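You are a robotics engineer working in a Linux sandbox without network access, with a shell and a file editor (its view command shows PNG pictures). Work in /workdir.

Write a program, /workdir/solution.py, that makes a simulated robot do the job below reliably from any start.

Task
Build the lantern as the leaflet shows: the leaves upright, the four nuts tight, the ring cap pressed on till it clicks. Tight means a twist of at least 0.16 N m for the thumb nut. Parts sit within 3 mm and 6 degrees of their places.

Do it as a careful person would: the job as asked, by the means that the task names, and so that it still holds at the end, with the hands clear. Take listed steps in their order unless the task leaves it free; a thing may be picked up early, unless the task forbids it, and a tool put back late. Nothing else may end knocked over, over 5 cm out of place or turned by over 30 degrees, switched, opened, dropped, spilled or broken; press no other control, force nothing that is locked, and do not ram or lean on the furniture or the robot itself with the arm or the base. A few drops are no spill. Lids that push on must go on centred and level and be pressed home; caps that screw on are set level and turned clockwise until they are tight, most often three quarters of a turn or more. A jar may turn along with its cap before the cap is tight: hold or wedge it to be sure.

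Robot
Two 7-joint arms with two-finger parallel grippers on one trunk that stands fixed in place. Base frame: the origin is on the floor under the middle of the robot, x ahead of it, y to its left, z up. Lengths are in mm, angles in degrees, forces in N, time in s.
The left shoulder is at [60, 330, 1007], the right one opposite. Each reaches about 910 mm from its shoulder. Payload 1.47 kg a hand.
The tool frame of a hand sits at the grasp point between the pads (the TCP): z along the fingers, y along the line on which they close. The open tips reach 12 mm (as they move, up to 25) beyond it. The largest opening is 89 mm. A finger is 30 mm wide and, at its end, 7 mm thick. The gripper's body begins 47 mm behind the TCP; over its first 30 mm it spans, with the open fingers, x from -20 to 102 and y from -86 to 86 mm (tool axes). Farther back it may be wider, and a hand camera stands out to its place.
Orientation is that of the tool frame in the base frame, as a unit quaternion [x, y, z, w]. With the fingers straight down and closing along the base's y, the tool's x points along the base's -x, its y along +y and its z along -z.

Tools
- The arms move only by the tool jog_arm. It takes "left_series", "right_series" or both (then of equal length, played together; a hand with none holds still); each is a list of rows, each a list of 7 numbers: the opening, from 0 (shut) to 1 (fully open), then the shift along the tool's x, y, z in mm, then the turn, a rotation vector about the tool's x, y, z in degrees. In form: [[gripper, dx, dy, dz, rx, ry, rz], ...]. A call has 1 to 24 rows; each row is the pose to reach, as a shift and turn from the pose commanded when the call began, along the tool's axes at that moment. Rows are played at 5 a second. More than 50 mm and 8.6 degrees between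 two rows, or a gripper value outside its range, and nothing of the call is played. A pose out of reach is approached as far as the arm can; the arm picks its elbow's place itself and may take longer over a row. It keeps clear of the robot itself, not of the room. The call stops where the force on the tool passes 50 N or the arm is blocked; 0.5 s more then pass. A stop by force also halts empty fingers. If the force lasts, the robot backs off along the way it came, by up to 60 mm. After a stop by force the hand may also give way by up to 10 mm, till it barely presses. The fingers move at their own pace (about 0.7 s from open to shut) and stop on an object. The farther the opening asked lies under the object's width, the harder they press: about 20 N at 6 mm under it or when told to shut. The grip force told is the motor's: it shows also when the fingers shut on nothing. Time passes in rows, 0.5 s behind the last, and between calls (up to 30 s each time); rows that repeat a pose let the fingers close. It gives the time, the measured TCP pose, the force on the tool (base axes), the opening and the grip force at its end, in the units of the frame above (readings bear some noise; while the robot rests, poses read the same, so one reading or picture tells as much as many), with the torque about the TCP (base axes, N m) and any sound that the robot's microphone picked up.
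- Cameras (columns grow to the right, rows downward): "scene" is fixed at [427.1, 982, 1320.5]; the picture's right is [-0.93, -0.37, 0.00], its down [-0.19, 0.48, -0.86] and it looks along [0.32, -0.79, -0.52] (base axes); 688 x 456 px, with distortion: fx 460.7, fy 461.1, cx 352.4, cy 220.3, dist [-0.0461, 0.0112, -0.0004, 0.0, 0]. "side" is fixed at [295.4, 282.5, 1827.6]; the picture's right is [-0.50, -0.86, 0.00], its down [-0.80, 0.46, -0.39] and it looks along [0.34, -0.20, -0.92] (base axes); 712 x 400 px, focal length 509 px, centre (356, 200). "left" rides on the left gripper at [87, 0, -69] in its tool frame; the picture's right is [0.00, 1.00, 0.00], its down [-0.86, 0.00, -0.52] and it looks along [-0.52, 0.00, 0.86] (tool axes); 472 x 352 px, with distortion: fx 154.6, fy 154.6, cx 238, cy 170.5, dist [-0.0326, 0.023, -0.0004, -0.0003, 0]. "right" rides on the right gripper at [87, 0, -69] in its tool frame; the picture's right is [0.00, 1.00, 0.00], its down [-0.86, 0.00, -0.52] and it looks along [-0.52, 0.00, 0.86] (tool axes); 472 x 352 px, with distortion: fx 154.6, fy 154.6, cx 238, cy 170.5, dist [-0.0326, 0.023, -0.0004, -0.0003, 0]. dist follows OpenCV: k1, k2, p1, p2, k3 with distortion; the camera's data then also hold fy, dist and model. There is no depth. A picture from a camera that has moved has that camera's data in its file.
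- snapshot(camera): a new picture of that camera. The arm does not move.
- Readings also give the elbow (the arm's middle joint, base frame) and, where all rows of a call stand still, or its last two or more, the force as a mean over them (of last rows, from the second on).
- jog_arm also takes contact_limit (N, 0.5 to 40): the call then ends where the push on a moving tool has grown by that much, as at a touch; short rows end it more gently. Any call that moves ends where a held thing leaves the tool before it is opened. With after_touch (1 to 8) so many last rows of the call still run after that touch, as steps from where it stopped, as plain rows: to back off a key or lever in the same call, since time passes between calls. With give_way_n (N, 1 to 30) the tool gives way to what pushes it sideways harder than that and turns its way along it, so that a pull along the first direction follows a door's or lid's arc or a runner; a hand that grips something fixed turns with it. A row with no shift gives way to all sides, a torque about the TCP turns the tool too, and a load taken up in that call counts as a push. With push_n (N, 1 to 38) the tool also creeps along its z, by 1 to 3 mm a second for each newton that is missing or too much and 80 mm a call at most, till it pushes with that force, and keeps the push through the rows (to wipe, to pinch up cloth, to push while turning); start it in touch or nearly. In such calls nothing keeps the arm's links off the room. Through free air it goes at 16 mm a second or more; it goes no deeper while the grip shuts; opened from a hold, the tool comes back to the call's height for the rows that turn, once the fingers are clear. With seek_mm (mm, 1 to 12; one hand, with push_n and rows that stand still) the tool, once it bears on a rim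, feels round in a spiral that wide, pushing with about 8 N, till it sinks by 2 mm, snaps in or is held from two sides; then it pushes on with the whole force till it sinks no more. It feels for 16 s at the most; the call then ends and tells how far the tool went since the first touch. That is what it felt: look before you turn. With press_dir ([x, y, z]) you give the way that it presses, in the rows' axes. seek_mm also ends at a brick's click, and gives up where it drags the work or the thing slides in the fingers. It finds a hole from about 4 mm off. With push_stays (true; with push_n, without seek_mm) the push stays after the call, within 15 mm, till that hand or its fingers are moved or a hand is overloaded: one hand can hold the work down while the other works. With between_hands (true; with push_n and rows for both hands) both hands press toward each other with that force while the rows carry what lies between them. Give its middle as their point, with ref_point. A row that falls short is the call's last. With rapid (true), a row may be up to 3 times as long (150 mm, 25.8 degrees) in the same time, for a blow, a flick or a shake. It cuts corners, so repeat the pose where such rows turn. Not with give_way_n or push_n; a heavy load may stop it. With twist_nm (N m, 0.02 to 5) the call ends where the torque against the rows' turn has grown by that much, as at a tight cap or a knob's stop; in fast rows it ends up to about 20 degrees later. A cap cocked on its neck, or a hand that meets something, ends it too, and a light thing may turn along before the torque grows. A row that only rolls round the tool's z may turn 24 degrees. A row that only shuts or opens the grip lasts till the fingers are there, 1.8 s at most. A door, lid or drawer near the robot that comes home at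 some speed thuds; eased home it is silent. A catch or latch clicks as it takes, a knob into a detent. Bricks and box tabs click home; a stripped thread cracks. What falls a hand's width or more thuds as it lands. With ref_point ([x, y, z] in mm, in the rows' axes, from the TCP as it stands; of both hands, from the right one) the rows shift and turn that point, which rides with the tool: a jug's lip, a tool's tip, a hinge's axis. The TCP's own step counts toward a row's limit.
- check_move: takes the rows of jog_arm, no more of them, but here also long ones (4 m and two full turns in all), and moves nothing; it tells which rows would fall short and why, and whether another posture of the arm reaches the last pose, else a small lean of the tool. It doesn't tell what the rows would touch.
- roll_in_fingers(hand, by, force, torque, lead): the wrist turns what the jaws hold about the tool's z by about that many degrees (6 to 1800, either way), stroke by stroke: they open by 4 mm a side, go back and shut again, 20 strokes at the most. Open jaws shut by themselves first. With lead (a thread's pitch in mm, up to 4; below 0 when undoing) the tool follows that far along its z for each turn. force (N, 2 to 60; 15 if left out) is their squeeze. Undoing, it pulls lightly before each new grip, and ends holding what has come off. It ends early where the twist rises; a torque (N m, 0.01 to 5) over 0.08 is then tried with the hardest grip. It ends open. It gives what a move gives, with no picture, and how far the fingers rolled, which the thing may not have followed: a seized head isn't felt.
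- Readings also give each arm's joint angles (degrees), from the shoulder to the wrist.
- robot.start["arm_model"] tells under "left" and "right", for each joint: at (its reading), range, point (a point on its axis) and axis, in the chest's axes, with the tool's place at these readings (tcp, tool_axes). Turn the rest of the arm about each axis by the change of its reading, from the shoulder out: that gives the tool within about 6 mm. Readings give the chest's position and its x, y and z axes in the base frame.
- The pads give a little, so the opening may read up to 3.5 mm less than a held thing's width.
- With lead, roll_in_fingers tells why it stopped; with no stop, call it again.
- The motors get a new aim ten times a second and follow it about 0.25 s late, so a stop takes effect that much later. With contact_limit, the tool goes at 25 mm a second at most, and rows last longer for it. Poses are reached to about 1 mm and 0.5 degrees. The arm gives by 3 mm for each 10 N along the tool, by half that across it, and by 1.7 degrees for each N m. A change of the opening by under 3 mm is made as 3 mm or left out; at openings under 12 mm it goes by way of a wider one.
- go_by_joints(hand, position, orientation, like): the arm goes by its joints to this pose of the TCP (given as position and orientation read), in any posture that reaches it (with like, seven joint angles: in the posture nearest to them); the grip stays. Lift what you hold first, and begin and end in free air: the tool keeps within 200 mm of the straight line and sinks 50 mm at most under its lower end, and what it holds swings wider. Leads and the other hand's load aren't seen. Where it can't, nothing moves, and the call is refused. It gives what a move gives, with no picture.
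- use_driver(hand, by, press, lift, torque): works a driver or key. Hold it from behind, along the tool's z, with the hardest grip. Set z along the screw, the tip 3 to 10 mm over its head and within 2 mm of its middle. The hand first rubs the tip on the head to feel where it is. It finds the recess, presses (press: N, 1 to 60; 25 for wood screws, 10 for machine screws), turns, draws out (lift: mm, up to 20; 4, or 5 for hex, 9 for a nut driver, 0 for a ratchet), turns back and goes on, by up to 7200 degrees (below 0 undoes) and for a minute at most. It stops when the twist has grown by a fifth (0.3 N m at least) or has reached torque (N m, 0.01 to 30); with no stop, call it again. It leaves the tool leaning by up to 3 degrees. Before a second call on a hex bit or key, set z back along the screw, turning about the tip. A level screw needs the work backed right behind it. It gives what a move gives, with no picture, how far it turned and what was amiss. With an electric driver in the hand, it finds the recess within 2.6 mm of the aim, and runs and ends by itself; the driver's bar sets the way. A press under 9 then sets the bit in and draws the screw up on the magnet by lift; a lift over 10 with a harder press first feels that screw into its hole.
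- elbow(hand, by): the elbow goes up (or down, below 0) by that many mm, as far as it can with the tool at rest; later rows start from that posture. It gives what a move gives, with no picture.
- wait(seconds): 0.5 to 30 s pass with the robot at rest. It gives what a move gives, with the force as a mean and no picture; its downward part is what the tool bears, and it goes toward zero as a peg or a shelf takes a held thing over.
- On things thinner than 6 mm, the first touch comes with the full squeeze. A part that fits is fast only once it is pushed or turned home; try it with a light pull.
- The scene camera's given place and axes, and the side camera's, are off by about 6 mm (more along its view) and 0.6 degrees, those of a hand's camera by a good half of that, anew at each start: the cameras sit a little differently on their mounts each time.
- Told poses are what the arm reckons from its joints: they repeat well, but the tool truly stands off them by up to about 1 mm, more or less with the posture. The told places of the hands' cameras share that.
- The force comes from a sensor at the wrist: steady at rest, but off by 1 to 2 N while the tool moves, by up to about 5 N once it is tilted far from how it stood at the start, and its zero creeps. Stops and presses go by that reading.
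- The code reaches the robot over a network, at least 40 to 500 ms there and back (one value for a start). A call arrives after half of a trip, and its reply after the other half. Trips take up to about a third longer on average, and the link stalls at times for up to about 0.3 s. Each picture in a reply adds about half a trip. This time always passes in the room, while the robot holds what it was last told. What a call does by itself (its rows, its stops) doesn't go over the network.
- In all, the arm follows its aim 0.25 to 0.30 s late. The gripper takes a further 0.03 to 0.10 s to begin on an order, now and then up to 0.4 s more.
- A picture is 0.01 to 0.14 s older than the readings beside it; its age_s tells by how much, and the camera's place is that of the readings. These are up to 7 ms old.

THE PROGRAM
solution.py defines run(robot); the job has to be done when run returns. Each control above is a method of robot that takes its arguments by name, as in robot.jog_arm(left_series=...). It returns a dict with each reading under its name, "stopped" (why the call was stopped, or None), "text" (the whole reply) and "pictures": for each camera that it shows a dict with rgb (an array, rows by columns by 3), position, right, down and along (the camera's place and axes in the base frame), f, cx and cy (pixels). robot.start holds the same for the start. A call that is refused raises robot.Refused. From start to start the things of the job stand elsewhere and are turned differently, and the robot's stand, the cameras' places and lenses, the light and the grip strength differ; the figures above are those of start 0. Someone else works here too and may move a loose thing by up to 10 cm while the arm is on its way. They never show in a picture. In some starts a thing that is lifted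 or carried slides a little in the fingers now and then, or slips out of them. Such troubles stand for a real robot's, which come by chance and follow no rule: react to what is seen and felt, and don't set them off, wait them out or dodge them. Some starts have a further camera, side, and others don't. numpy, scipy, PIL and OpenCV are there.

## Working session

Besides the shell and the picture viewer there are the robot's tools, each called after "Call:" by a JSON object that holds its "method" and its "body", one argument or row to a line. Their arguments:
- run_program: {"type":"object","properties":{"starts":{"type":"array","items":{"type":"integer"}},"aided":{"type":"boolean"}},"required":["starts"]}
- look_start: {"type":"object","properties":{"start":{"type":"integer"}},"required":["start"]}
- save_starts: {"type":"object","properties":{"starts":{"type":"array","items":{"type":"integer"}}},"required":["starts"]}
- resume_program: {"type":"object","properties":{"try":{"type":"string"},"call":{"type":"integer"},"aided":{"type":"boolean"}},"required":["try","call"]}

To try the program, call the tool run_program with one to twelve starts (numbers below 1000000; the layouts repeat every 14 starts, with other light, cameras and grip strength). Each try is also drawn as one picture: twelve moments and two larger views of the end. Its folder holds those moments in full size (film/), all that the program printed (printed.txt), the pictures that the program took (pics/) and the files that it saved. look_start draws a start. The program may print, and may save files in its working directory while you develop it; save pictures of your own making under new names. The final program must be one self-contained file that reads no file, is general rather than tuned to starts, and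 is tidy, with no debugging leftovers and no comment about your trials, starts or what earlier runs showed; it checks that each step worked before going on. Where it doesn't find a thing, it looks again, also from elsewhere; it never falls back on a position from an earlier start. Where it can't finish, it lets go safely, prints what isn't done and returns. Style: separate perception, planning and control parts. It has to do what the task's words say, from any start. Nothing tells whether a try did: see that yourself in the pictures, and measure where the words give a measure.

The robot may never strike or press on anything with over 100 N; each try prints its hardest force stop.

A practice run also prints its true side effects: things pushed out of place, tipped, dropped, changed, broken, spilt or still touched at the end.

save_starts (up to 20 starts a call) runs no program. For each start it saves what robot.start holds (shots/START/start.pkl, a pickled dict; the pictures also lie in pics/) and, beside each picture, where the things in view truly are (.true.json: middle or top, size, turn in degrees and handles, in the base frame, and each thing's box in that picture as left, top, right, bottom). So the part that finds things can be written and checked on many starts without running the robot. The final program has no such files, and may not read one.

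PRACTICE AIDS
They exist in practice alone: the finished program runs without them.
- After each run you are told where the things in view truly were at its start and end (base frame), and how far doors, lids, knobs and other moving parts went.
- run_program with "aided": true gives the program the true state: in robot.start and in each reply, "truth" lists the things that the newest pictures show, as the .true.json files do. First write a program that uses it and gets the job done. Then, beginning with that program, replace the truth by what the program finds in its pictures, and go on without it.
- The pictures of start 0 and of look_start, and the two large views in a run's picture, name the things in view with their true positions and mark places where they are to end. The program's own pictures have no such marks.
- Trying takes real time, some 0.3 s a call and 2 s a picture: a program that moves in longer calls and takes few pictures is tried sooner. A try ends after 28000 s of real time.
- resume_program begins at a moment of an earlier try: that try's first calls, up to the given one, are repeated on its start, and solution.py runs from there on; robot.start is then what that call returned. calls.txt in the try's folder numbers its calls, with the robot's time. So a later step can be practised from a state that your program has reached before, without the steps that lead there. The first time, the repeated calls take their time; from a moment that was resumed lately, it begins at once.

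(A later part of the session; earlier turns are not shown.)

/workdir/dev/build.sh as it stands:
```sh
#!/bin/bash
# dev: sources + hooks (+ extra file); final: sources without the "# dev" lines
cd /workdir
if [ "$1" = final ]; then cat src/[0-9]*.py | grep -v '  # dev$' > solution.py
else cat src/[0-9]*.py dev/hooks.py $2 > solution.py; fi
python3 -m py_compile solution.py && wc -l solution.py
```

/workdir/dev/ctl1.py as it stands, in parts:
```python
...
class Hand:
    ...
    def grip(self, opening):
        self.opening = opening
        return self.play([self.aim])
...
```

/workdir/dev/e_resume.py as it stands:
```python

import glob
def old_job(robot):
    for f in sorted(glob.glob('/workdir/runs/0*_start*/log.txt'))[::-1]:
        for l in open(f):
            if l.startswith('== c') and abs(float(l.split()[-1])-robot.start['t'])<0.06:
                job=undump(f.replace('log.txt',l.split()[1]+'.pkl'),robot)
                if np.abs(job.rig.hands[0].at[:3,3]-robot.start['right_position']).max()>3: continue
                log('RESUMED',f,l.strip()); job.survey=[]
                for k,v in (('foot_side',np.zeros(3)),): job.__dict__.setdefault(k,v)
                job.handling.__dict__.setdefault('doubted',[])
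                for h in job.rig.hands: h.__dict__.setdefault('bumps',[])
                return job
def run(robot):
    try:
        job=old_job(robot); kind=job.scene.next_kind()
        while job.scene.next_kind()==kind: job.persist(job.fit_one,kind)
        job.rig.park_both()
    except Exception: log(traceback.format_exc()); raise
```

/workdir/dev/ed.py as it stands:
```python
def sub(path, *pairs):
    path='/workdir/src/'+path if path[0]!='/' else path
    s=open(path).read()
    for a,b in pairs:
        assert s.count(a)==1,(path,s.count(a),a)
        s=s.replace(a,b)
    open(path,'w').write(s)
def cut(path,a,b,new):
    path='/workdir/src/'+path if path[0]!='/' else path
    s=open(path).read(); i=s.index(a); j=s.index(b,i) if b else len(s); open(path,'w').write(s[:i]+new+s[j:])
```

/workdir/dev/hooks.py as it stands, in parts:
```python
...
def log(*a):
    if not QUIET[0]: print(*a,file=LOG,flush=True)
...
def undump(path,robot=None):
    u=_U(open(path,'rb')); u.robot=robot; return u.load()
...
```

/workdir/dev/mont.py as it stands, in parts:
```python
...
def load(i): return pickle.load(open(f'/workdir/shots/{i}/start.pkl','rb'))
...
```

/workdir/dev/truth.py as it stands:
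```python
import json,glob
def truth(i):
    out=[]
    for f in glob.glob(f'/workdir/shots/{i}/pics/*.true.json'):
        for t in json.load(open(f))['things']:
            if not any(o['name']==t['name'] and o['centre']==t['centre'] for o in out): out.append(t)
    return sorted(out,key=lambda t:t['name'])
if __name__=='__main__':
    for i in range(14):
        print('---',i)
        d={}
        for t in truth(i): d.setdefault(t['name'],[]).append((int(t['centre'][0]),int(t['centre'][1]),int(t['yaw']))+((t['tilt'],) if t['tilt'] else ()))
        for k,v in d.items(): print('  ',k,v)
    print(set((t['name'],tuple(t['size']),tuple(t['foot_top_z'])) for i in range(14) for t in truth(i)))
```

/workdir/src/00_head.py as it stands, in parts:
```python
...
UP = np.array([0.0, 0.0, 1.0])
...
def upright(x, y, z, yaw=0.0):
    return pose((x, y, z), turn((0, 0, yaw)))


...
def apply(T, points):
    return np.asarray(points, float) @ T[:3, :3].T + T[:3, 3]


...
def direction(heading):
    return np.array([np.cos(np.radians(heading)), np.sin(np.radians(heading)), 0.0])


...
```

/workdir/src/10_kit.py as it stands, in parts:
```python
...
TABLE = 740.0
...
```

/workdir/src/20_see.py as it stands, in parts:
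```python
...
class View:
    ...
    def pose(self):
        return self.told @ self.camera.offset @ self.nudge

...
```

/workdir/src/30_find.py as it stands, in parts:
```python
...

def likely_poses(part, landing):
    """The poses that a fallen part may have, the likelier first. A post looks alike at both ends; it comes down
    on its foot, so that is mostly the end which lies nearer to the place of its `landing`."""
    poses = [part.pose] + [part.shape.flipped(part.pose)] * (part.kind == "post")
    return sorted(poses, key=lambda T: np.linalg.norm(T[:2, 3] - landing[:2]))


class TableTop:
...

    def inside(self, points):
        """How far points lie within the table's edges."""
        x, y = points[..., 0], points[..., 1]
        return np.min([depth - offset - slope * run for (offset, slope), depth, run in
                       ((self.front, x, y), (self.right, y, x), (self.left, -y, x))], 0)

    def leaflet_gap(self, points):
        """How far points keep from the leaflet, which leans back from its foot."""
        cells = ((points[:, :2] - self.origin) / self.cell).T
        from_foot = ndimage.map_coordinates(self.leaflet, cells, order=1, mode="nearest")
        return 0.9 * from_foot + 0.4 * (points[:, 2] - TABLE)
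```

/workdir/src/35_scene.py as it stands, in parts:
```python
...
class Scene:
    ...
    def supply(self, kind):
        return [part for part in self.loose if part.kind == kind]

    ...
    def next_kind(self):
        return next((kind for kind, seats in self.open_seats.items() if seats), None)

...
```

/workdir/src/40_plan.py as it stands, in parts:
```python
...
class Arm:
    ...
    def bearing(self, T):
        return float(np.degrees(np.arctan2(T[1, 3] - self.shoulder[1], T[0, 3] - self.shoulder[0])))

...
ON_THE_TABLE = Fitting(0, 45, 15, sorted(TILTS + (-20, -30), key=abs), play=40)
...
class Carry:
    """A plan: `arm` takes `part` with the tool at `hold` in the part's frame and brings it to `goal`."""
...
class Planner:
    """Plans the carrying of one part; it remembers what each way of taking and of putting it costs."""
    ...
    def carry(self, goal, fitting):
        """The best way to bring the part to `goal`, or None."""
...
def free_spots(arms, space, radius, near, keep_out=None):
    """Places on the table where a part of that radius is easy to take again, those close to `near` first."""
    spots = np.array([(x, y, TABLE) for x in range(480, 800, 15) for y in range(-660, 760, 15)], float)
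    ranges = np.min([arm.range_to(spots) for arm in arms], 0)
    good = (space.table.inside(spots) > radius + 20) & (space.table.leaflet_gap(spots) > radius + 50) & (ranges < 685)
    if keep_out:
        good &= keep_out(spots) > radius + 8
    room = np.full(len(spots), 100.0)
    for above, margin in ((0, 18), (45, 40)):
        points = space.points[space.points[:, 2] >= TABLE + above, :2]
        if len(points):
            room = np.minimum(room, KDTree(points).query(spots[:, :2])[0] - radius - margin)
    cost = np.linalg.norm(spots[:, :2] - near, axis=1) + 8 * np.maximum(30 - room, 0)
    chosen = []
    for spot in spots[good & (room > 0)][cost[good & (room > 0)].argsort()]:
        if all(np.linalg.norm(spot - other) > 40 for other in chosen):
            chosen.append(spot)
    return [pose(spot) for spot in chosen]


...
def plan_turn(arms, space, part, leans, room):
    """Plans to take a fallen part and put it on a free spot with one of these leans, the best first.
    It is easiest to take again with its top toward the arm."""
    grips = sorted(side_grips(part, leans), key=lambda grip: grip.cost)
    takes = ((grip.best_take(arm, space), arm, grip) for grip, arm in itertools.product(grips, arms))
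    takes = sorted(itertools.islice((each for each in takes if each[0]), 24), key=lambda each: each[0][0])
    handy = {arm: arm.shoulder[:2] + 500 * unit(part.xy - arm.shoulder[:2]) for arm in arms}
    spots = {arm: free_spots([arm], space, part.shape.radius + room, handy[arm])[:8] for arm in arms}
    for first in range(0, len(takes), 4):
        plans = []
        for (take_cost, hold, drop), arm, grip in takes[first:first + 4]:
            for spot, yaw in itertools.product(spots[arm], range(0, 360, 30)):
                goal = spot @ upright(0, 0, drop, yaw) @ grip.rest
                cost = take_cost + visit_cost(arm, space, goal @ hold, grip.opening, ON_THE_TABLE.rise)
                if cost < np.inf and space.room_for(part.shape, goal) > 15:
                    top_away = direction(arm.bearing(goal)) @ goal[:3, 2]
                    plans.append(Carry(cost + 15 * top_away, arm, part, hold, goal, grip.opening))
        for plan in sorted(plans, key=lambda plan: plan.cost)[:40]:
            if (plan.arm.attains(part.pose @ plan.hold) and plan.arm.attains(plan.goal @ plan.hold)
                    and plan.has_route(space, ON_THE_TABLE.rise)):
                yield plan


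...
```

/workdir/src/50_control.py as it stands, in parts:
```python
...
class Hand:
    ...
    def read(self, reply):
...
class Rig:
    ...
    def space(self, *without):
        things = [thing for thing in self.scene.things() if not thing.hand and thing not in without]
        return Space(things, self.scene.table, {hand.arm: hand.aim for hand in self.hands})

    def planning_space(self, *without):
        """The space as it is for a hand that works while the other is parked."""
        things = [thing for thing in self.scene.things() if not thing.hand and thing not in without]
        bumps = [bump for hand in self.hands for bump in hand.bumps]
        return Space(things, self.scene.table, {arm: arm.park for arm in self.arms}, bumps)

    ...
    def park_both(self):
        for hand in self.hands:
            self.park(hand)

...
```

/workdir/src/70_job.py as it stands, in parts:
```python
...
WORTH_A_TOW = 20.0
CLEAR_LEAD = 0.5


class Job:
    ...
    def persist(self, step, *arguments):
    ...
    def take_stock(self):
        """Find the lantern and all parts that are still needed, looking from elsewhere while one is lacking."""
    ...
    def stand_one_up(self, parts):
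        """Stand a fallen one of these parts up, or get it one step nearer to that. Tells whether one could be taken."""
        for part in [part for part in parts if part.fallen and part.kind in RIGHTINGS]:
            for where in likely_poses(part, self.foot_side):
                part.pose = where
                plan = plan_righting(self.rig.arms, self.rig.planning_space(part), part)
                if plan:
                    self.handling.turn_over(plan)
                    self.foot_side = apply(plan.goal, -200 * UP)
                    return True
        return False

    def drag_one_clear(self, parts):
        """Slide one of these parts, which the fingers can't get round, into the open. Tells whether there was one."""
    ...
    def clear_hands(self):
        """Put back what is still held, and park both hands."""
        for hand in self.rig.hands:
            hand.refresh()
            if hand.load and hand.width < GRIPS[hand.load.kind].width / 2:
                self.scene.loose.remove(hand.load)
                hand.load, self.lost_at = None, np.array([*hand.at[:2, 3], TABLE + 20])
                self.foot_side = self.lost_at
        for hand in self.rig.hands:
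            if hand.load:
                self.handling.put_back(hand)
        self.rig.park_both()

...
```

```bash
cd /workdir; grep -v "confirm\|  off\|sighting\|stopped\|  v0" runs/030_start118/log.txt | cut -c1-170 | head -24
```

```text
RESUMED /workdir/runs/029_start118/log.txt == c06 fit_one ('post',) t 669.0
== c01 fit_one ('post',) t 670.3
EXAMINE post [ 742.75 -243.44  763.15] lean 80
STOCK base [596.32 189.93 740.    -0.    -0.    19.18] {} t 772.6
PICK post [ 684.73 -223.92] right cost 11 head -19 -> -120 tilt 100 to [571.2   -5.96 753.29]
  shut r t 829.8 [ 769.8 -252.2  772.6] d [-0.1  0.   0.1] F [0.4 0.1 0.3] M [-0.03  0.04  0.01] w 24.0
  weight post 0.30
  lower h -0.9 push [-1.5 -1.2  4.5] offset [0. 0. 0.]
  set down -0.9 r t 852.5 [527.9 -82.4 767.2] d [0.89 0.1  1.9 ] F [-1.2 -0.7  4.3] M [-0.01  0.01  0.  ] w 24.0
EXAMINE post [540.87 -60.28 751.2 ] lean 90
STOCK base [596.4  189.84 740.    -0.    -0.    19.2 ] {} t 971.3
PICK post [572.13  -5.93] right cost 24 head 60 -> -90 tilt 38 to [ 540. -390.  740.]
  shut r t 1030.1 [521.1 -91.9 768.4] d [-0.1  0.   0. ] F [0.1 0.2 0.4] M [-0.07  0.07 -0.03] w 24.0
TROUBLE Trouble('the post has left the fingers')
== c02 fit_one ('post',) t 1033.3
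EXAMINE post [539.53 -61.85 751.25] lean 89
STOCK base [596.27 190.06 740.    -0.    -0.    19.2 ] {} t 1153.9
PICK post [ 507.41 -115.05] left cost 37 head -121 -> 90 tilt 52 to [540. 450. 740.]
  shut l t 1199.3 [566.5 -14.2 771.5] d [-0.1  0.1  0.2] F [ 1.1 -0.5  1. ] M [ 0.15  0.05 -0.1 ] w 24.0
  weight post 0.20
  lower h -1.2 push [-0.8 -0.3  5.4] offset [0. 0. 0.]
  set down -1.2 l t 1229.7 [539.9 469.1 857. ] d [-0.1  -0.08  1.9 ] F [ 0.3 -0.9  4.3] M [ 0.01  0.06 -0.15] w 24.0
EXAMINE post [539.18 449.17 802.4 ] lean 0
STOCK base [596.33 190.03 740.    -0.    -0.    19.12] {} t 1353.0
```

```bash
cd /workdir; cat > /tmp/e5.py <<'EOF'
exec(open('dev/ed.py').read())
sub('70_job.py',
("""                self.foot_side = self.lost_at
""",""),
("""                self.scene.loose.remove(hand.load)
""","""                self.scene.loose.remove(hand.load)
                self.foot_side = apply(hand.at @ hand.load.pose, UNDERFOOT)
"""),
("apply(plan.goal, -200 * UP)","apply(plan.goal, UNDERFOOT)"),
("CLEAR_LEAD = 0.5\n","CLEAR_LEAD = 0.5\nUNDERFOOT = -100 * UP\n"))
sub('30_find.py',
('''def likely_poses(part, landing):
    """The poses that a fallen part may have, the likelier first. A post looks alike at both ends; it comes down
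    on its foot, so that is mostly the end which lies nearer to the place of its `landing`."""
''','''def likely_poses(part, foot_side):
    """The poses that a fallen part may have, the likelier first. A post looks alike at both ends, so its foot
    is taken to be the one nearer to `foot_side`, a point that lay beyond the foot when the post left the hand."""
'''),
("T[:2, 3] - landing[:2]","T[:2, 3] - foot_side[:2]"))
EOF
python3 /tmp/e5.py; dev/build.sh dev dev/e_resume.py
```

```text
2821 solution.py
```

Call:
{"method": "resume_program", "body": {
  "try": "029_start118",
  "call": 268
}}

```text
start 118: the program ran to its end; ended at 1606 s after 331 calls; force stops 0; side effects: none; picture: runs/031_start118/film.png
truly, at the start (base frame, mm): lantern base middle [726.0, 140.0, 822.0], turned -74.0 degrees; candle dish middle [638.0, 295.0, 750.0], turned 79.0 degrees; lantern candle middle [565.0, 483.0, 778.0], turned -20.0 degrees; corner post middle [607.0, -240.0, 808.0], turned 96.0 degrees; leaf pane middle [679.0, 523.0, 805.0], turned 31.0 degrees; corner post middle [614.0, -305.0, 808.0], turned 96.0 degrees; leaf pane middle [703.0, 482.0, 805.0], turned 31.0 degrees; corner post middle [680.0, -232.0, 808.0], turned 96.0 degrees; leaf pane middle [728.0, 441.0, 805.0], turned 31.0 degrees; corner post middle [687.0, -298.0, 808.0], turned 96.0 degrees; leaf pane middle [753.0, 399.0, 805.0], turned 31.0 degrees; lantern roof middle [676.0, -98.0, 774.0], turned 82.0 degrees; ring cap middle [565.0, 629.0, 767.0], turned -81.0 degrees; thumb nut middle [508.0, 528.0, 748.0], turned -2.0 degrees; thumb nut middle [537.0, 227.0, 748.0], turned -57.0 degrees; thumb nut middle [570.0, 157.0, 748.0], turned 118.0 degrees
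truly, at the end (base frame, mm): lantern base middle [596.0, 190.0, 822.0], turned -71.0 degrees; candle dish middle [596.0, 190.0, 767.0], turned 97.0 degrees; lantern candle middle [596.0, 190.0, 799.0], turned -75.0 degrees; corner post middle [632.0, 264.0, 819.0], turned -161.0 degrees; leaf pane middle [679.0, 523.0, 805.0], turned 31.0 degrees; corner post middle [561.0, 116.0, 819.0], turned 19.0 degrees; leaf pane middle [703.0, 482.0, 805.0], turned 31.0 degrees; corner post middle [523.0, 227.0, 819.0], turned -71.0 degrees; leaf pane middle [728.0, 441.0, 805.0], turned 31.0 degrees; corner post middle [670.0, 154.0, 819.0], turned 109.0 degrees; leaf pane middle [753.0, 399.0, 805.0], turned 31.0 degrees; lantern roof middle [676.0, -98.0, 774.0], turned 82.0 degrees; ring cap middle [565.0, 629.0, 767.0], turned -81.0 degrees; thumb nut middle [508.0, 528.0, 748.0], turned -2.0 degrees; thumb nut middle [524.0, 361.0, 748.0], turned -109.0 degrees; thumb nut middle [525.0, 30.0, 748.0], turned 133.0 degrees
```

Call:
{"method": "resume_program", "body": {
  "try": "027_start102",
  "call": 302
}}

```text
start 102: the program crashed; ended at 4643 s after 1112 calls; force stops 0; side effects: ln post2 on the floor; picture: runs/032_start102/film.png
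truly, at the start (base frame, mm): lantern base middle [787.0, 31.0, 822.0], turned -33.0 degrees; candle dish middle [511.0, 160.0, 750.0], turned 10.0 degrees; lantern candle middle [708.0, 453.0, 778.0], turned 122.0 degrees; corner post middle [617.0, -406.0, 808.0], turned 99.0 degrees; leaf pane middle [671.0, 346.0, 805.0], turned -11.0 degrees; corner post middle [627.0, -471.0, 808.0], turned 99.0 degrees; leaf pane middle [662.0, 299.0, 805.0], turned -11.0 degrees; corner post middle [691.0, -394.0, 808.0], turned 99.0 degrees; leaf pane middle [653.0, 252.0, 805.0], turned -11.0 degrees; corner post middle [700.0, -460.0, 808.0], turned 99.0 degrees; leaf pane middle [643.0, 205.0, 805.0], turned -11.0 degrees; lantern roof middle [596.0, -224.0, 774.0], turned -89.0 degrees; ring cap middle [564.0, 520.0, 767.0], turned 99.0 degrees; thumb nut middle [610.0, 27.0, 748.0], turned 142.0 degrees; thumb nut middle [537.0, 41.0, 748.0], turned -133.0 degrees; thumb nut middle [759.0, -133.0, 748.0], turned 56.0 degrees
truly, at the end (base frame, mm): lantern base middle [574.0, 32.0, 822.0], turned -43.0 degrees; candle dish middle [573.0, 32.0, 767.0], turned -18.0 degrees; lantern candle middle [573.0, 32.0, 799.0], turned 56.0 degrees; corner post middle [578.0, -50.0, 819.0], turned 47.0 degrees; leaf pane middle [671.0, 346.0, 805.0], turned -11.0 degrees; corner post middle [492.0, 29.0, 819.0], turned -42.0 degrees; leaf pane middle [662.0, 299.0, 805.0], turned -11.0 degrees; corner post middle [689.0, -556.0, 12.0], turned -149.0 degrees; leaf pane middle [653.0, 252.0, 805.0], turned -11.0 degrees; corner post middle [571.0, 114.0, 819.0], turned -133.0 degrees; leaf pane middle [643.0, 205.0, 805.0], turned -11.0 degrees; lantern roof middle [596.0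, -224.0, 774.0], turned -89.0 degrees; ring cap middle [564.0, 520.0, 767.0], turned 99.0 degrees; thumb nut middle [525.0, 300.0, 748.0], turned -83.0 degrees; thumb nut middle [706.0, -119.0, 748.0], turned -149.0 degrees; thumb nut middle [759.0, -133.0, 748.0], turned 56.0 degrees
Traceback (most recent call last):
  File "solution.py", line 2819, in run
    while job.scene.next_kind()==kind: job.persist(job.fit_one,kind)
                                       ~~~~~~~~~~~^^^^^^^^^^^^^^^^^^
  File "solution.py", line 2549, in persist
    return step(*arguments)
  File "solution.py", line 2668, in fit_one
    raise Trouble(f"no {kind} is to be found")
<run_path>.Trouble: no post is to be found
```

Call:
{"method": "resume_program", "body": {
  "try": "028_start101",
  "call": 307
}}

```text
start 101: the program ran to its end; ended at 1240 s after 216 calls; force stops 0; side effects: none; picture: runs/033_start101/film.png
truly, at the start (base frame, mm): lantern base middle [752.0, 56.0, 822.0], turned 45.0 degrees; candle dish middle [567.0, 81.0, 750.0], turned -83.0 degrees; lantern candle middle [599.0, 147.0, 778.0], turned 1.0 degrees; corner post middle [614.0, -376.0, 808.0], turned 86.0 degrees; leaf pane middle [683.0, 369.0, 805.0], turned -1.0 degrees; corner post middle [609.0, -442.0, 808.0], turned 86.0 degrees; leaf pane middle [682.0, 321.0, 805.0], turned -1.0 degrees; corner post middle [688.0, -381.0, 808.0], turned 86.0 degrees; leaf pane middle [682.0, 273.0, 805.0], turned -1.0 degrees; corner post middle [683.0, -447.0, 808.0], turned 86.0 degrees; leaf pane middle [681.0, 225.0, 805.0], turned -1.0 degrees; lantern roof middle [620.0, -233.0, 774.0], turned -83.0 degrees; ring cap middle [557.0, 340.0, 767.0], turned 76.0 degrees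; thumb nut middle [577.0, -45.0, 748.0], turned 65.0 degrees; thumb nut middle [536.0, -112.0, 748.0], turned -54.0 degrees; thumb nut middle [645.0, -90.0, 748.0], turned -104.0 degrees
truly, at the end (base frame, mm): lantern base middle [573.0, 47.0, 822.0], turned 48.0 degrees; candle dish middle [572.0, 47.0, 767.0], turned 8.0 degrees; lantern candle middle [572.0, 47.0, 799.0], turned -42.0 degrees; corner post middle [577.0, -35.0, 819.0], turned 48.0 degrees; leaf pane middle [683.0, 369.0, 805.0], turned -1.0 degrees; corner post middle [569.0, 129.0, 819.0], turned -133.0 degrees; leaf pane middle [682.0, 321.0, 805.0], turned -1.0 degrees; corner post middle [491.0, 44.0, 819.0], turned -43.0 degrees; leaf pane middle [682.0, 273.0, 805.0], turned -1.0 degrees; corner post middle [655.0, 51.0, 819.0], turned 138.0 degrees; leaf pane middle [681.0, 225.0, 805.0], turned -1.0 degrees; lantern roof middle [620.0, -233.0, 774.0], turned -83.0 degrees; ring cap middle [557.0, 340.0, 767.0], turned 76.0 degrees; thumb nut middle [706.0, -105.0, 748.0], turned 50.0 degrees; thumb nut middle [536.0, -112.0, 748.0], turned -54.0 degrees; thumb nut middle [645.0, -90.0, 748.0], turned -104.0 degrees
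```

```bash
cd /workdir; grep -v "confirm\|  off\|sighting\|stopped in row.*force on\|  v0" runs/032_start102/log.txt | cut -c1-190 | head -26; python3 - <<'EOF'
exec(open('/workdir/dev/load.py').read())
d=undump(sorted(glob.glob('/workdir/runs/032_start102/v*_stock.pkl'))[0]); t=d['scene'].table; print(t.front,t.right,t.left)
EOF
```

```text
RESUMED /workdir/runs/027_start102/log.txt == c07 fit_one ('post',) t 699.3
== c01 fit_one ('post',) t 700.5
EXAMINE post [ 687.88 -374.92  770.09] lean 90
STOCK base [573.44  31.88 740.    -0.    -0.    47.33] {} t 746.8
PICK post [ 669.36 -314.77] right cost 21 head 107 -> 60 tilt 90 to [706.2   -5.96 752.15]
  shut r t 838.4 [ 689.3 -377.6  786.6] d [0.  0.  0.1] F [ 0.5 -0.2  0.2] M [0.03 0.04 0.  ] w 24.1
  weight post 1.00
  lower h 0.5 push [-0.6 -0.2  3.5] offset [0. 0. 0.]
  set down 0.5 r t 860.6 [673.8 -62.7 768.6] d [0.63 0.46 2.  ] F [-0.4 -0.5  3.4] M [-0.07  0.11 -0.01] w 24.1
EXAMINE post [675.83 -59.76 752.22] lean 91
STOCK base [573.45  31.88 740.    -0.    -0.    47.29] {} t 956.4
PICK post [706.96  -5.45] right cost 29 head 60 -> -120 tilt 52 to [ 540. -540.  740.]
  shut r t 1014.7 [671.5 -65.4 770.9] d [0.  0.  0.2] F [ 0.2 -0.2  0.6] M [0.01 0.03 0.01] w 24.1
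  weight post 0.40
LOST r t 1018.4 [671.7 -66.  905.4] d [ 0.2 -0.6 -0.1] F [ 0.2 -0.2  0.3] M [0.   0.04 0.02] w 0.0 heard: thud stopped in row 5 (right hand): the held thing left the tool; the commanded pose
TROUBLE Trouble('the post has left the fingers')
== c02 fit_one ('post',) t 1019.6
EXAMINE post [706.56 -66.26 752.1 ] lean 90
STOCK base [573.52  31.81 740.    -0.    -0.    47.33] {} t 1116.5
PICK post [745.36 -17.17] right cost 28 head 52 -> -120 tilt 52 to [ 540. -540.  740.]
  shut r t 1175.0 [702.4 -71.9 771. ] d [-0.1  0.   0. ] F [0.3 0.2 0.4] M [-0.04  0.09  0.02] w 24.1
  weight post 0.20
LOST r t 1186.5 [ 532.6 -552.9 1010.5] d [ 0.82 -0.08  1.78] F [0.1 0.1 0. ] M [-0.01  0.01  0.  ] w 0.0 heard: thud stopped in row 18 (right hand): the held thing left the tool; the command
TROUBLE Trouble('the post has left the fingers')
== c03 fit_one ('post',) t 1187.8
EXAMINE post [624.97 -99.68 812.4 ] lean 0
(np.float64(481.8594630438006), np.float64(0.0)) (np.float64(-600.4448602758825), np.float64(0.0)) (np.float64(-619.9661835522289), np.float64(0.0))
```

```bash
cd /workdir; cat > /tmp/e6.py <<'EOF'
exec(open('dev/ed.py').read())
cut('30_find.py','    def inside(self, points):','    def leaflet_gap','''    def from_edges(self, points):
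        x, y = points[..., 0], points[..., 1]
        return np.array([depth - offset - slope * run for (offset, slope), depth, run in
                         ((self.front, x, y), (self.right, y, x), (self.left, -y, x))])

    def inside(self, points):
        """How far points lie within the table's edges."""
        return self.from_edges(points).min(0)

    def brink(self, points):
        """How far points lie in the strips along the edges, where a part that falls might go over."""
        return np.maximum(120 - self.from_edges(points), 0).sum(0)

''')
sub('40_plan.py',
("""    cost = np.linalg.norm(spots[:, :2] - near, axis=1) + 8 * np.maximum(30 - room, 0)
""","""    cost = np.linalg.norm(spots[:, :2] - near, axis=1) + 8 * np.maximum(30 - room, 0) + 1.5 * space.table.brink(spots)
"""),
("""                    top_away = direction(arm.bearing(goal)) @ goal[:3, 2]
                    plans.append(Carry(cost + 15 * top_away, arm, part, hold, goal, grip.opening))
""","""                    cost += 15 * direction(arm.bearing(goal)) @ goal[:3, 2] + 0.15 * space.table.brink(spot[:3, 3])
                    plans.append(Carry(cost, arm, part, hold, goal, grip.opening))
"""))
EOF
python3 /tmp/e6.py; export OMP_NUM_THREADS=1; timeout 200 python3 dev/st_post.py 4 0 029_start118:6 029_start115:5 029_start119:5 027_start102:6; timeout 370 python3 dev/dry.py 0 1 3 5 8 12 | cut -c1-260
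```

```text
029_start118 [ 554. -145.] top toward -113 | direct r c46 at(630,45) 3s
029_start118 [568. -50.] top toward  107 | two-step l c-8 at(645,30) 13s
029_start118 [700.  33.] top toward   41 | two-step l c7 at(645,30) 13s
029_start118 [704.  55.] top toward   45 | two-step l c4 at(645,30) 13s
029_start115 [ 737. -291.] top toward   32 | two-step r c11 at(600,-540) 6s
029_start115 [ 711. -330.] top toward   -7 | two-step r c13 at(600,-540) 4s
029_start115 [ 727. -334.] top toward   -4 | two-step r c12 at(600,-540) 5s
029_start115 [ 660. -330.] top toward   -3 | NONE 0s | flipped: NONE 1s
029_start119 [ 720. -129.] top toward   30 | two-step r c7 at(690,-75) 8s
029_start119 [654. -89.] top toward   72 | direct l c47 at(600,180) 3s
029_start119 [ 721. -128.] top toward   17 | two-step r c7 at(690,-75) 9s
029_start119 [ 543. -200.] top toward  135 | two-step r c1 at(600,-390) 11s
0 OK 64s [2473/92] canL>/1 nutL>/1 nutR>/2 nutL>/3 TOWR(598,110,27) disL/15 canL/12 posR6/10 posR30/18 posR/19 posR30/22 panL/12 panL/12 panL/14 panL/6 rooR12/9 nutL/17 nutL/19 nutR/19 nutL36>/22 nutL/23 capL/6
1 OK 66s [1561/68] nutL6>/8 nutR>/3 canL>/0 TOWL(593,141,-18) disL/14 canL/8 posR12/22 posR24/17 posR36/40 posR>/4 posL/8 panL6/17 panL12/18 panL12/17 panL6/10 rooR18/14 nutL/17 nutR/20 nutL/23 nutL6>/9 nutL/19 capL/2
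3 OK 86s [2340/92] disL>/2 nutR>/3 nutL>/3 canL>/1 TOWL(586,49,-41) disL/14 canL/9 posR/8 posR/3 posR24/19 posR6>/7 posL/6 panL/12 panL/5 panL/13 panL/15 rooR/5 nutL/17 nutR/21 nutL/22 nutR12>/11 nutL/25 capL/2
5 OK 57s [1906/61] nutR>/2 nutL>/3 TOWL(598,110,27) disL42>/52 disL/17 canL/9 posR/9 posR6/24 posR24/17 posR30/25 panL/11 panL/5 panL/10 panL/4 rooR12/9 nutR/19 nutL/20 nutL/21 nutR48>/30 nutL/24 capL/3
8 OK 73s [3510/175] disL>/3 nutL12>/10 nutR>/5 nutL>/2 TOWL(606,57,43) disL/16 canL/13 posR/10 posR/7 posR24/15 posR24/18 panL6/13 panL12/24 panL6/34 panL6/8 rooR6/7 nutL/19 nutL/20 nutR/20 nutR30>/19 nutL/31 capL/2Traceback (most recent call last):
  File "/workdir/dev/st_post.py", line 16, in <module>
    sp=job.rig.planning_space(p); a=describe(arms,sp,p); p.pose=p.shape.flipped(p.pose)
  File "/workdir/src/50_control.py", line 155, in planning_space
    bumps = [bump for hand in self.hands for bump in hand.bumps]
                                                     ^^^^^^^^^^
AttributeError: 'Hand' object has no attribute 'bumps'
```

```bash
cd /workdir; sed -n '1,/^def run/p' dev/e_resume.py | head -n -1 > dev/e_near.py; cat >> dev/e_near.py <<'EOF'
def run(robot):
    try:
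        job=old_job(robot); sc,rig=job.scene,job.rig; job.take_stock(); rng=np.random.default_rng(int(robot.start['t']))
        for k,p in enumerate(sc.supply('nut')[:2]):
            for n in range(200):
                side,gap,run_=rng.integers(4),6+n*.3,rng.uniform(-70,70)
                xy=apply(sc.lantern.pose@upright(0,0,0,90*side),(77+p.shape.radius+gap,run_,0))
                if sc.table.inside(xy)<40 or min(np.linalg.norm(q.xy-xy[:2]) for q in sc.supply('nut'))<60: continue
                plan=Planner(rig.arms,rig.planning_space(p),p).carry(upright(xy[0],xy[1],TABLE,0),ON_THE_TABLE)
                if plan: break
            log('NEAR gap',gap,xy); job.handling.carry(plan); job.take_stock()
            if k==0:
                p=min(sc.supply('nut'),key=lambda q:np.linalg.norm(q.xy-xy[:2])); log('FORCED DRAG',job.drag_one_clear([p])); job.take_stock()
        while job.scene.next_kind()=='nut': job.persist(job.fit_one,'nut')
        job.rig.park_both()
    except Exception: log(traceback.format_exc())
EOF
dev/build.sh dev dev/e_near.py; for r in 029_start116 029_start122; do t=$(grep "== c.*nut" runs/$r/log.txt | sed -n 3p | awk '{print $NF}'); echo $r $t $(grep " $t s" runs/$r/calls.txt); done
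```

```text
2838 solution.py
029_start116 1735.8 649 1735.8 s wait
029_start122 1918.9 667 1918.9 s wait
```

Call:
{"method": "resume_program", "body": {
  "try": "029_start116",
  "call": 649
}}

```text
start 116: the program ran to its end; ended at 2908 s after 339 calls; force stops 0; side effects: none; picture: runs/034_start116/film.png
truly, at the start (base frame, mm): lantern base middle [787.0, 31.0, 822.0], turned -33.0 degrees; candle dish middle [511.0, 160.0, 750.0], turned 10.0 degrees; lantern candle middle [708.0, 453.0, 778.0], turned 122.0 degrees; corner post middle [617.0, -406.0, 808.0], turned 99.0 degrees; leaf pane middle [671.0, 346.0, 805.0], turned -11.0 degrees; corner post middle [627.0, -471.0, 808.0], turned 99.0 degrees; leaf pane middle [662.0, 299.0, 805.0], turned -11.0 degrees; corner post middle [691.0, -394.0, 808.0], turned 99.0 degrees; leaf pane middle [653.0, 252.0, 805.0], turned -11.0 degrees; corner post middle [700.0, -460.0, 808.0], turned 99.0 degrees; leaf pane middle [643.0, 205.0, 805.0], turned -11.0 degrees; lantern roof middle [596.0, -224.0, 774.0], turned -89.0 degrees; ring cap middle [564.0, 520.0, 767.0], turned 99.0 degrees; thumb nut middle [610.0, 27.0, 748.0], turned 142.0 degrees; thumb nut middle [537.0, 41.0, 748.0], turned -133.0 degrees; thumb nut middle [759.0, -133.0, 748.0], turned 56.0 degrees
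truly, at the end (base frame, mm): lantern base middle [574.0, 35.0, 822.0], turned -43.0 degrees; candle dish middle [574.0, 35.0, 767.0], turned -18.0 degrees; lantern candle middle [575.0, 35.0, 799.0], turned 65.0 degrees; corner post middle [577.0, -47.0, 819.0], turned 47.0 degrees; leaf pane middle [613.0, 78.0, 821.0], turned -43.0 degrees; corner post middle [571.0, 117.0, 819.0], turned -133.0 degrees; leaf pane middle [617.0, -4.0, 821.0], turned 47.0 degrees; corner post middle [492.0, 32.0, 819.0], turned -43.0 degrees; leaf pane middle [532.0, 75.0, 821.0], turned 47.0 degrees; corner post middle [656.0, 38.0, 819.0], turned 136.0 degrees; leaf pane middle [535.0, -8.0, 821.0], turned -43.0 degrees; lantern roof middle [574.0, 35.0, 916.0], turned -43.0 degrees; ring cap middle [564.0, 520.0, 767.0], turned 99.0 degrees; thumb nut middle [656.0, 38.0, 899.0], turned -63.0 degrees; thumb nut middle [571.0, 117.0, 899.0], turned 124.0 degrees; thumb nut middle [492.0, 31.0, 899.0], turned -122.0 degrees
```

Call:
{"method": "resume_program", "body": {
  "try": "029_start122",
  "call": 667
}}

```text
start 122: the program ran to its end; ended at 3248 s after 349 calls; force stops 0; side effects: none; picture: runs/035_start122/film.png
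truly, at the start (base frame, mm): lantern base middle [718.0, 135.0, 822.0], turned -179.0 degrees; candle dish middle [540.0, 126.0, 750.0], turned -157.0 degrees; lantern candle middle [689.0, 530.0, 778.0], turned 168.0 degrees; corner post middle [718.0, -298.0, 808.0], turned 79.0 degrees; leaf pane middle [680.0, 411.0, 805.0], turned 0.0 degrees; corner post middle [706.0, -362.0, 808.0], turned 79.0 degrees; leaf pane middle [680.0, 363.0, 805.0], turned 0.0 degrees; corner post middle [791.0, -311.0, 808.0], turned 79.0 degrees; leaf pane middle [680.0, 315.0, 805.0], turned 0.0 degrees; corner post middle [779.0, -376.0, 808.0], turned 79.0 degrees; leaf pane middle [680.0, 267.0, 805.0], turned 0.0 degrees; lantern roof middle [641.0, -100.0, 774.0], turned -91.0 degrees; ring cap middle [578.0, 498.0, 767.0], turned 14.0 degrees; thumb nut middle [524.0, 1.0, 748.0], turned -164.0 degrees; thumb nut middle [578.0, 34.0, 748.0], turned 1.0 degrees; thumb nut middle [771.0, -146.0, 748.0], turned 107.0 degrees
truly, at the end (base frame, mm): lantern base middle [596.0, 121.0, 822.0], turned 158.0 degrees; candle dish middle [597.0, 121.0, 767.0], turned -150.0 degrees; lantern candle middle [596.0, 122.0, 799.0], turned 130.0 degrees; corner post middle [521.0, 89.0, 819.0], turned -22.0 degrees; leaf pane middle [619.0, 175.0, 821.0], turned -22.0 degrees; corner post middle [565.0, 197.0, 819.0], turned -112.0 degrees; leaf pane middle [574.0, 67.0, 821.0], turned -23.0 degrees; corner post middle [628.0, 45.0, 819.0], turned 68.0 degrees; leaf pane middle [649.0, 98.0, 821.0], turned 68.0 degrees; corner post middle [672.0, 152.0, 819.0], turned 157.0 degrees; leaf pane middle [543.0, 143.0, 821.0], turned 68.0 degrees; lantern roof middle [596.0, 121.0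, 916.0], turned -112.0 degrees; ring cap middle [578.0, 498.0, 767.0], turned 14.0 degrees; thumb nut middle [628.0, 45.0, 899.0], turned 149.0 degrees; thumb nut middle [565.0, 196.0, 899.0], turned -140.0 degrees; thumb nut middle [672.0, 152.0, 899.0], turned 26.0 degrees
```

```bash
cd /workdir; for r in 034_start116 035_start122; do grep "^NEAR\|^PICK\|^DRAG\|FORCED\|on it\|dragged\|TROUBLE\|MOUNTED\|LOST\|EXAMINE\|Error\|Trouble" runs/$r/log.txt | cut -c1-130; echo; done
```

```text
NEAR gap 7.5 [631.65 -42.23 740.  ]
PICK nut [ 758.37 -133.4 ] right cost 52 head -120 -> -45 tilt 30 to [631.65 -42.23 740.  ]
DRAG nut [631.67 -41.48 749.75] [-15.63 -88.63   0.  ] tilt 30
  on it r t 1910.0 [631.1 -41.2 783. ] d [ 0.03 -0.33  1.9 ] F [-1.6 -0.9  4. ] M [-0.05  0.01  0.  ] w 0.0
  dragged r t 1917.2 [ 616.2 -129.3  783.5] d [0.76 0.21 2.4 ] F [0.2 0.3 4.3] M [-0.06 -0.06  0.  ] w 0.0
FORCED DRAG True
EXAMINE nut [ 616.42 -128.93  749.75] lean 0
NEAR gap 6.6 [633.92 -38.52 740.  ]
PICK nut [510.43 180.99] right cost 57 head -165 -> -45 tilt 30 to [633.92 -38.52 740.  ]
PICK nut [ 616.19 -129.1 ] right cost 29 head -90 -> 47 tilt 0 to [490.99  32.74 892.  ]
MOUNTED nut t 2413.7
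DRAG nut [632.9  -37.01 749.75] [-15.63 -88.63   0.  ] tilt 30
  on it r t 2458.4 [633.1 -35.9 783.2] d [0.8  0.51 2.  ] F [-1.8 -0.4  4. ] M [-0.12 -0.06 -0.01] w 0.0
  dragged r t 2465.7 [ 618.6 -124.1  783.3] d [1.93 0.94 2.1 ] F [0.6 1.5 3.6] M [-0.06 -0.08 -0.01] w 0.0
EXAMINE nut [ 617.59 -124.51  749.75] lean 0
PICK nut [ 617.99 -124.26] right cost 6 head -15 -> 0 tilt 6 to [ 510. -135.  740.]
PICK nut [ 509.59 -135.06] left cost 22 head -45 -> -28 tilt 0 to [654.6   38.05 892.  ]
MOUNTED nut t 2901.1

NEAR gap 10.8 [520.9  202.06 740.  ]
PICK nut [ 770.7  -145.75] right cost 45 head 150 -> 165 tilt 30 to [520.9  202.06 740.  ]
DRAG nut [523.33 202.38 749.75] [17.1  46.98  0.  ] tilt 30
  on it r t 2152.2 [524.2 202.2 783.9] d [0.05 0.04 2.  ] F [-0.1 -0.8  2.6] M [ 0.03 -0.01  0.  ] w 0.0
  dragged r t 2156.6 [540.9 248.7 781.2] d [-0.35 -0.44 -0.7 ] F [ 0.1 -0.7 -0.7] M [ 0.1  -0.07  0.03] w 0.0
FORCED DRAG True
EXAMINE nut [534.34 231.03 752.1 ] lean 48
NEAR gap 8.4 [603.2   13.62 740.  ]
PICK nut [523.44   0.64] right cost 51 head -60 -> -105 tilt 30 to [603.2   13.62 740.  ]
PICK nut [603.21  13.67] right cost 51 head -105 -> -75 tilt 30 to [585. -45. 740.]
PICK nut [585.21 -44.42] left cost 21 head -30 -> -22 tilt 0 to [626.74  46.07 892.  ]
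MOUNTED nut t 2746.2
DRAG nut [534.25 231.59 752.1 ] [ 0. 50.  0.] tilt 30
  on it l t 2786.0 [534.3 231.2 789.9] d [-0.37  0.35 -0.5 ] F [-1.2 -1.  -0.7] M [ 0.07 -0.2   0.14] w 0.0
  dragged l t 2790.3 [534.6 282.1 790. ] d [-0.07  1.25 -0.4 ] F [-1.5 -1.1 -0.9] M [ 0.08 -0.23  0.15] w 0.0
EXAMINE nut [527.11 219.   752.1 ] lean 48
PICK nut [529.96 219.81] left cost 49 head 135 -> 90 tilt 30 to [555. 315. 740.]
PICK nut [554.8  315.22] left cost 19 head -0 -> -22 tilt 0 to [671.15 153.37 892.  ]
MOUNTED nut t 3241.6
```

```bash
cd /workdir; dev/build.sh final; awk 'length>120{print FILENAME": "FNR": "length}' solution.py; grep -n "# dev\|log(\|show(\|keep(\|checkpoint\|open(\|pickle\|truth\|print(" solution.py; python3 - <<'EOF'
import ast,re,collections
s=open('/workdir/solution.py').read(); t=ast.parse(s)
names=set()
for n in ast.walk(t):
    if isinstance(n,(ast.FunctionDef,ast.ClassDef)): names.add(n.name)
    if isinstance(n,ast.Attribute) and isinstance(n.ctx,ast.Store): names.add(n.attr)
for n in t.body:
    if isinstance(n,ast.Assign):
        for x in ast.walk(n.targets[0]):
            if isinstance(x,ast.Name): names.add(x.id)
c=collections.Counter(re.findall(r'\w+',s)); print('once:',[n for n in names if c[n]<2])
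for f in ast.walk(t):
    if isinstance(f,ast.FunctionDef):
        st={x.id for x in ast.walk(f) if isinstance(x,ast.Name) and isinstance(x.ctx,ast.Store)}|{a.arg for a in f.args.args}
        ld={x.id for x in ast.walk(f) if isinstance(x,ast.Name) and isinstance(x.ctx,ast.Load)}
        u=st-ld-{'_','self'}
        if u: print(f.name,u)
EOF
grep -n "#" solution.py | grep -v "=====" | cut -c1-150
```

```text
2711 solution.py
467:        r, g, b = np.log(cv2.GaussianBlur(self.image, (0, 0), 0.6) + 6).transpose(2, 0, 1)
1321:    def footprint(self, T):
1349:        self.footprints = {arm: arm.footprint(T) for arm, T in stances.items()}
1365:        own = arm.footprint(T)
2707:        print("The lantern is built.")
2709:        print(f"Stopped: {trouble}. Not mounted: {job.left_to_do()}.")
2711:            print("The hands aren't clear of the table.")
once: []
hides {'eye', 'grow'}
outline {'pitch'}
16:# Frames
94:# Shapes of the kit's parts and of the grippers
297:# Where each part belongs, in the base's frame, in the leaflet's order.
310:# How high over its seat a part rests before it is screwed or pressed home.
367:# Perception: pictures, and fitting shapes to their edges
636:# Perception: finding the parts and the free table top
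733:# For each kind: what should (weight above 0) and should not show at points of its frame.
750:# The same for the big parts when they have fallen; those that lie on their side have x pointing down.
759:# For each kind: by how much it may be tipped about its y when it has come to rest after a fall.
763:# For each kind: the least score and the least support with which it counts as found.
769:# The hand that is about to take a pane sees it edge-on.
1041:# Perception: the state of the job
1250:# Planning: what the arms reach, and what they would touch
1404:# Planning: grips, and who carries what
1593:# Planning: standing a fallen part up
1752:# Planning: where to look from
1755:# Position, heading and tilt of the tool for the views of the whole table.
1810:# Planning: where the base should stand
1912:# Control: one hand
2032:# Control: both hands in the scene
2158:# Control: taking, setting down and fitting parts
2482:# The job
```

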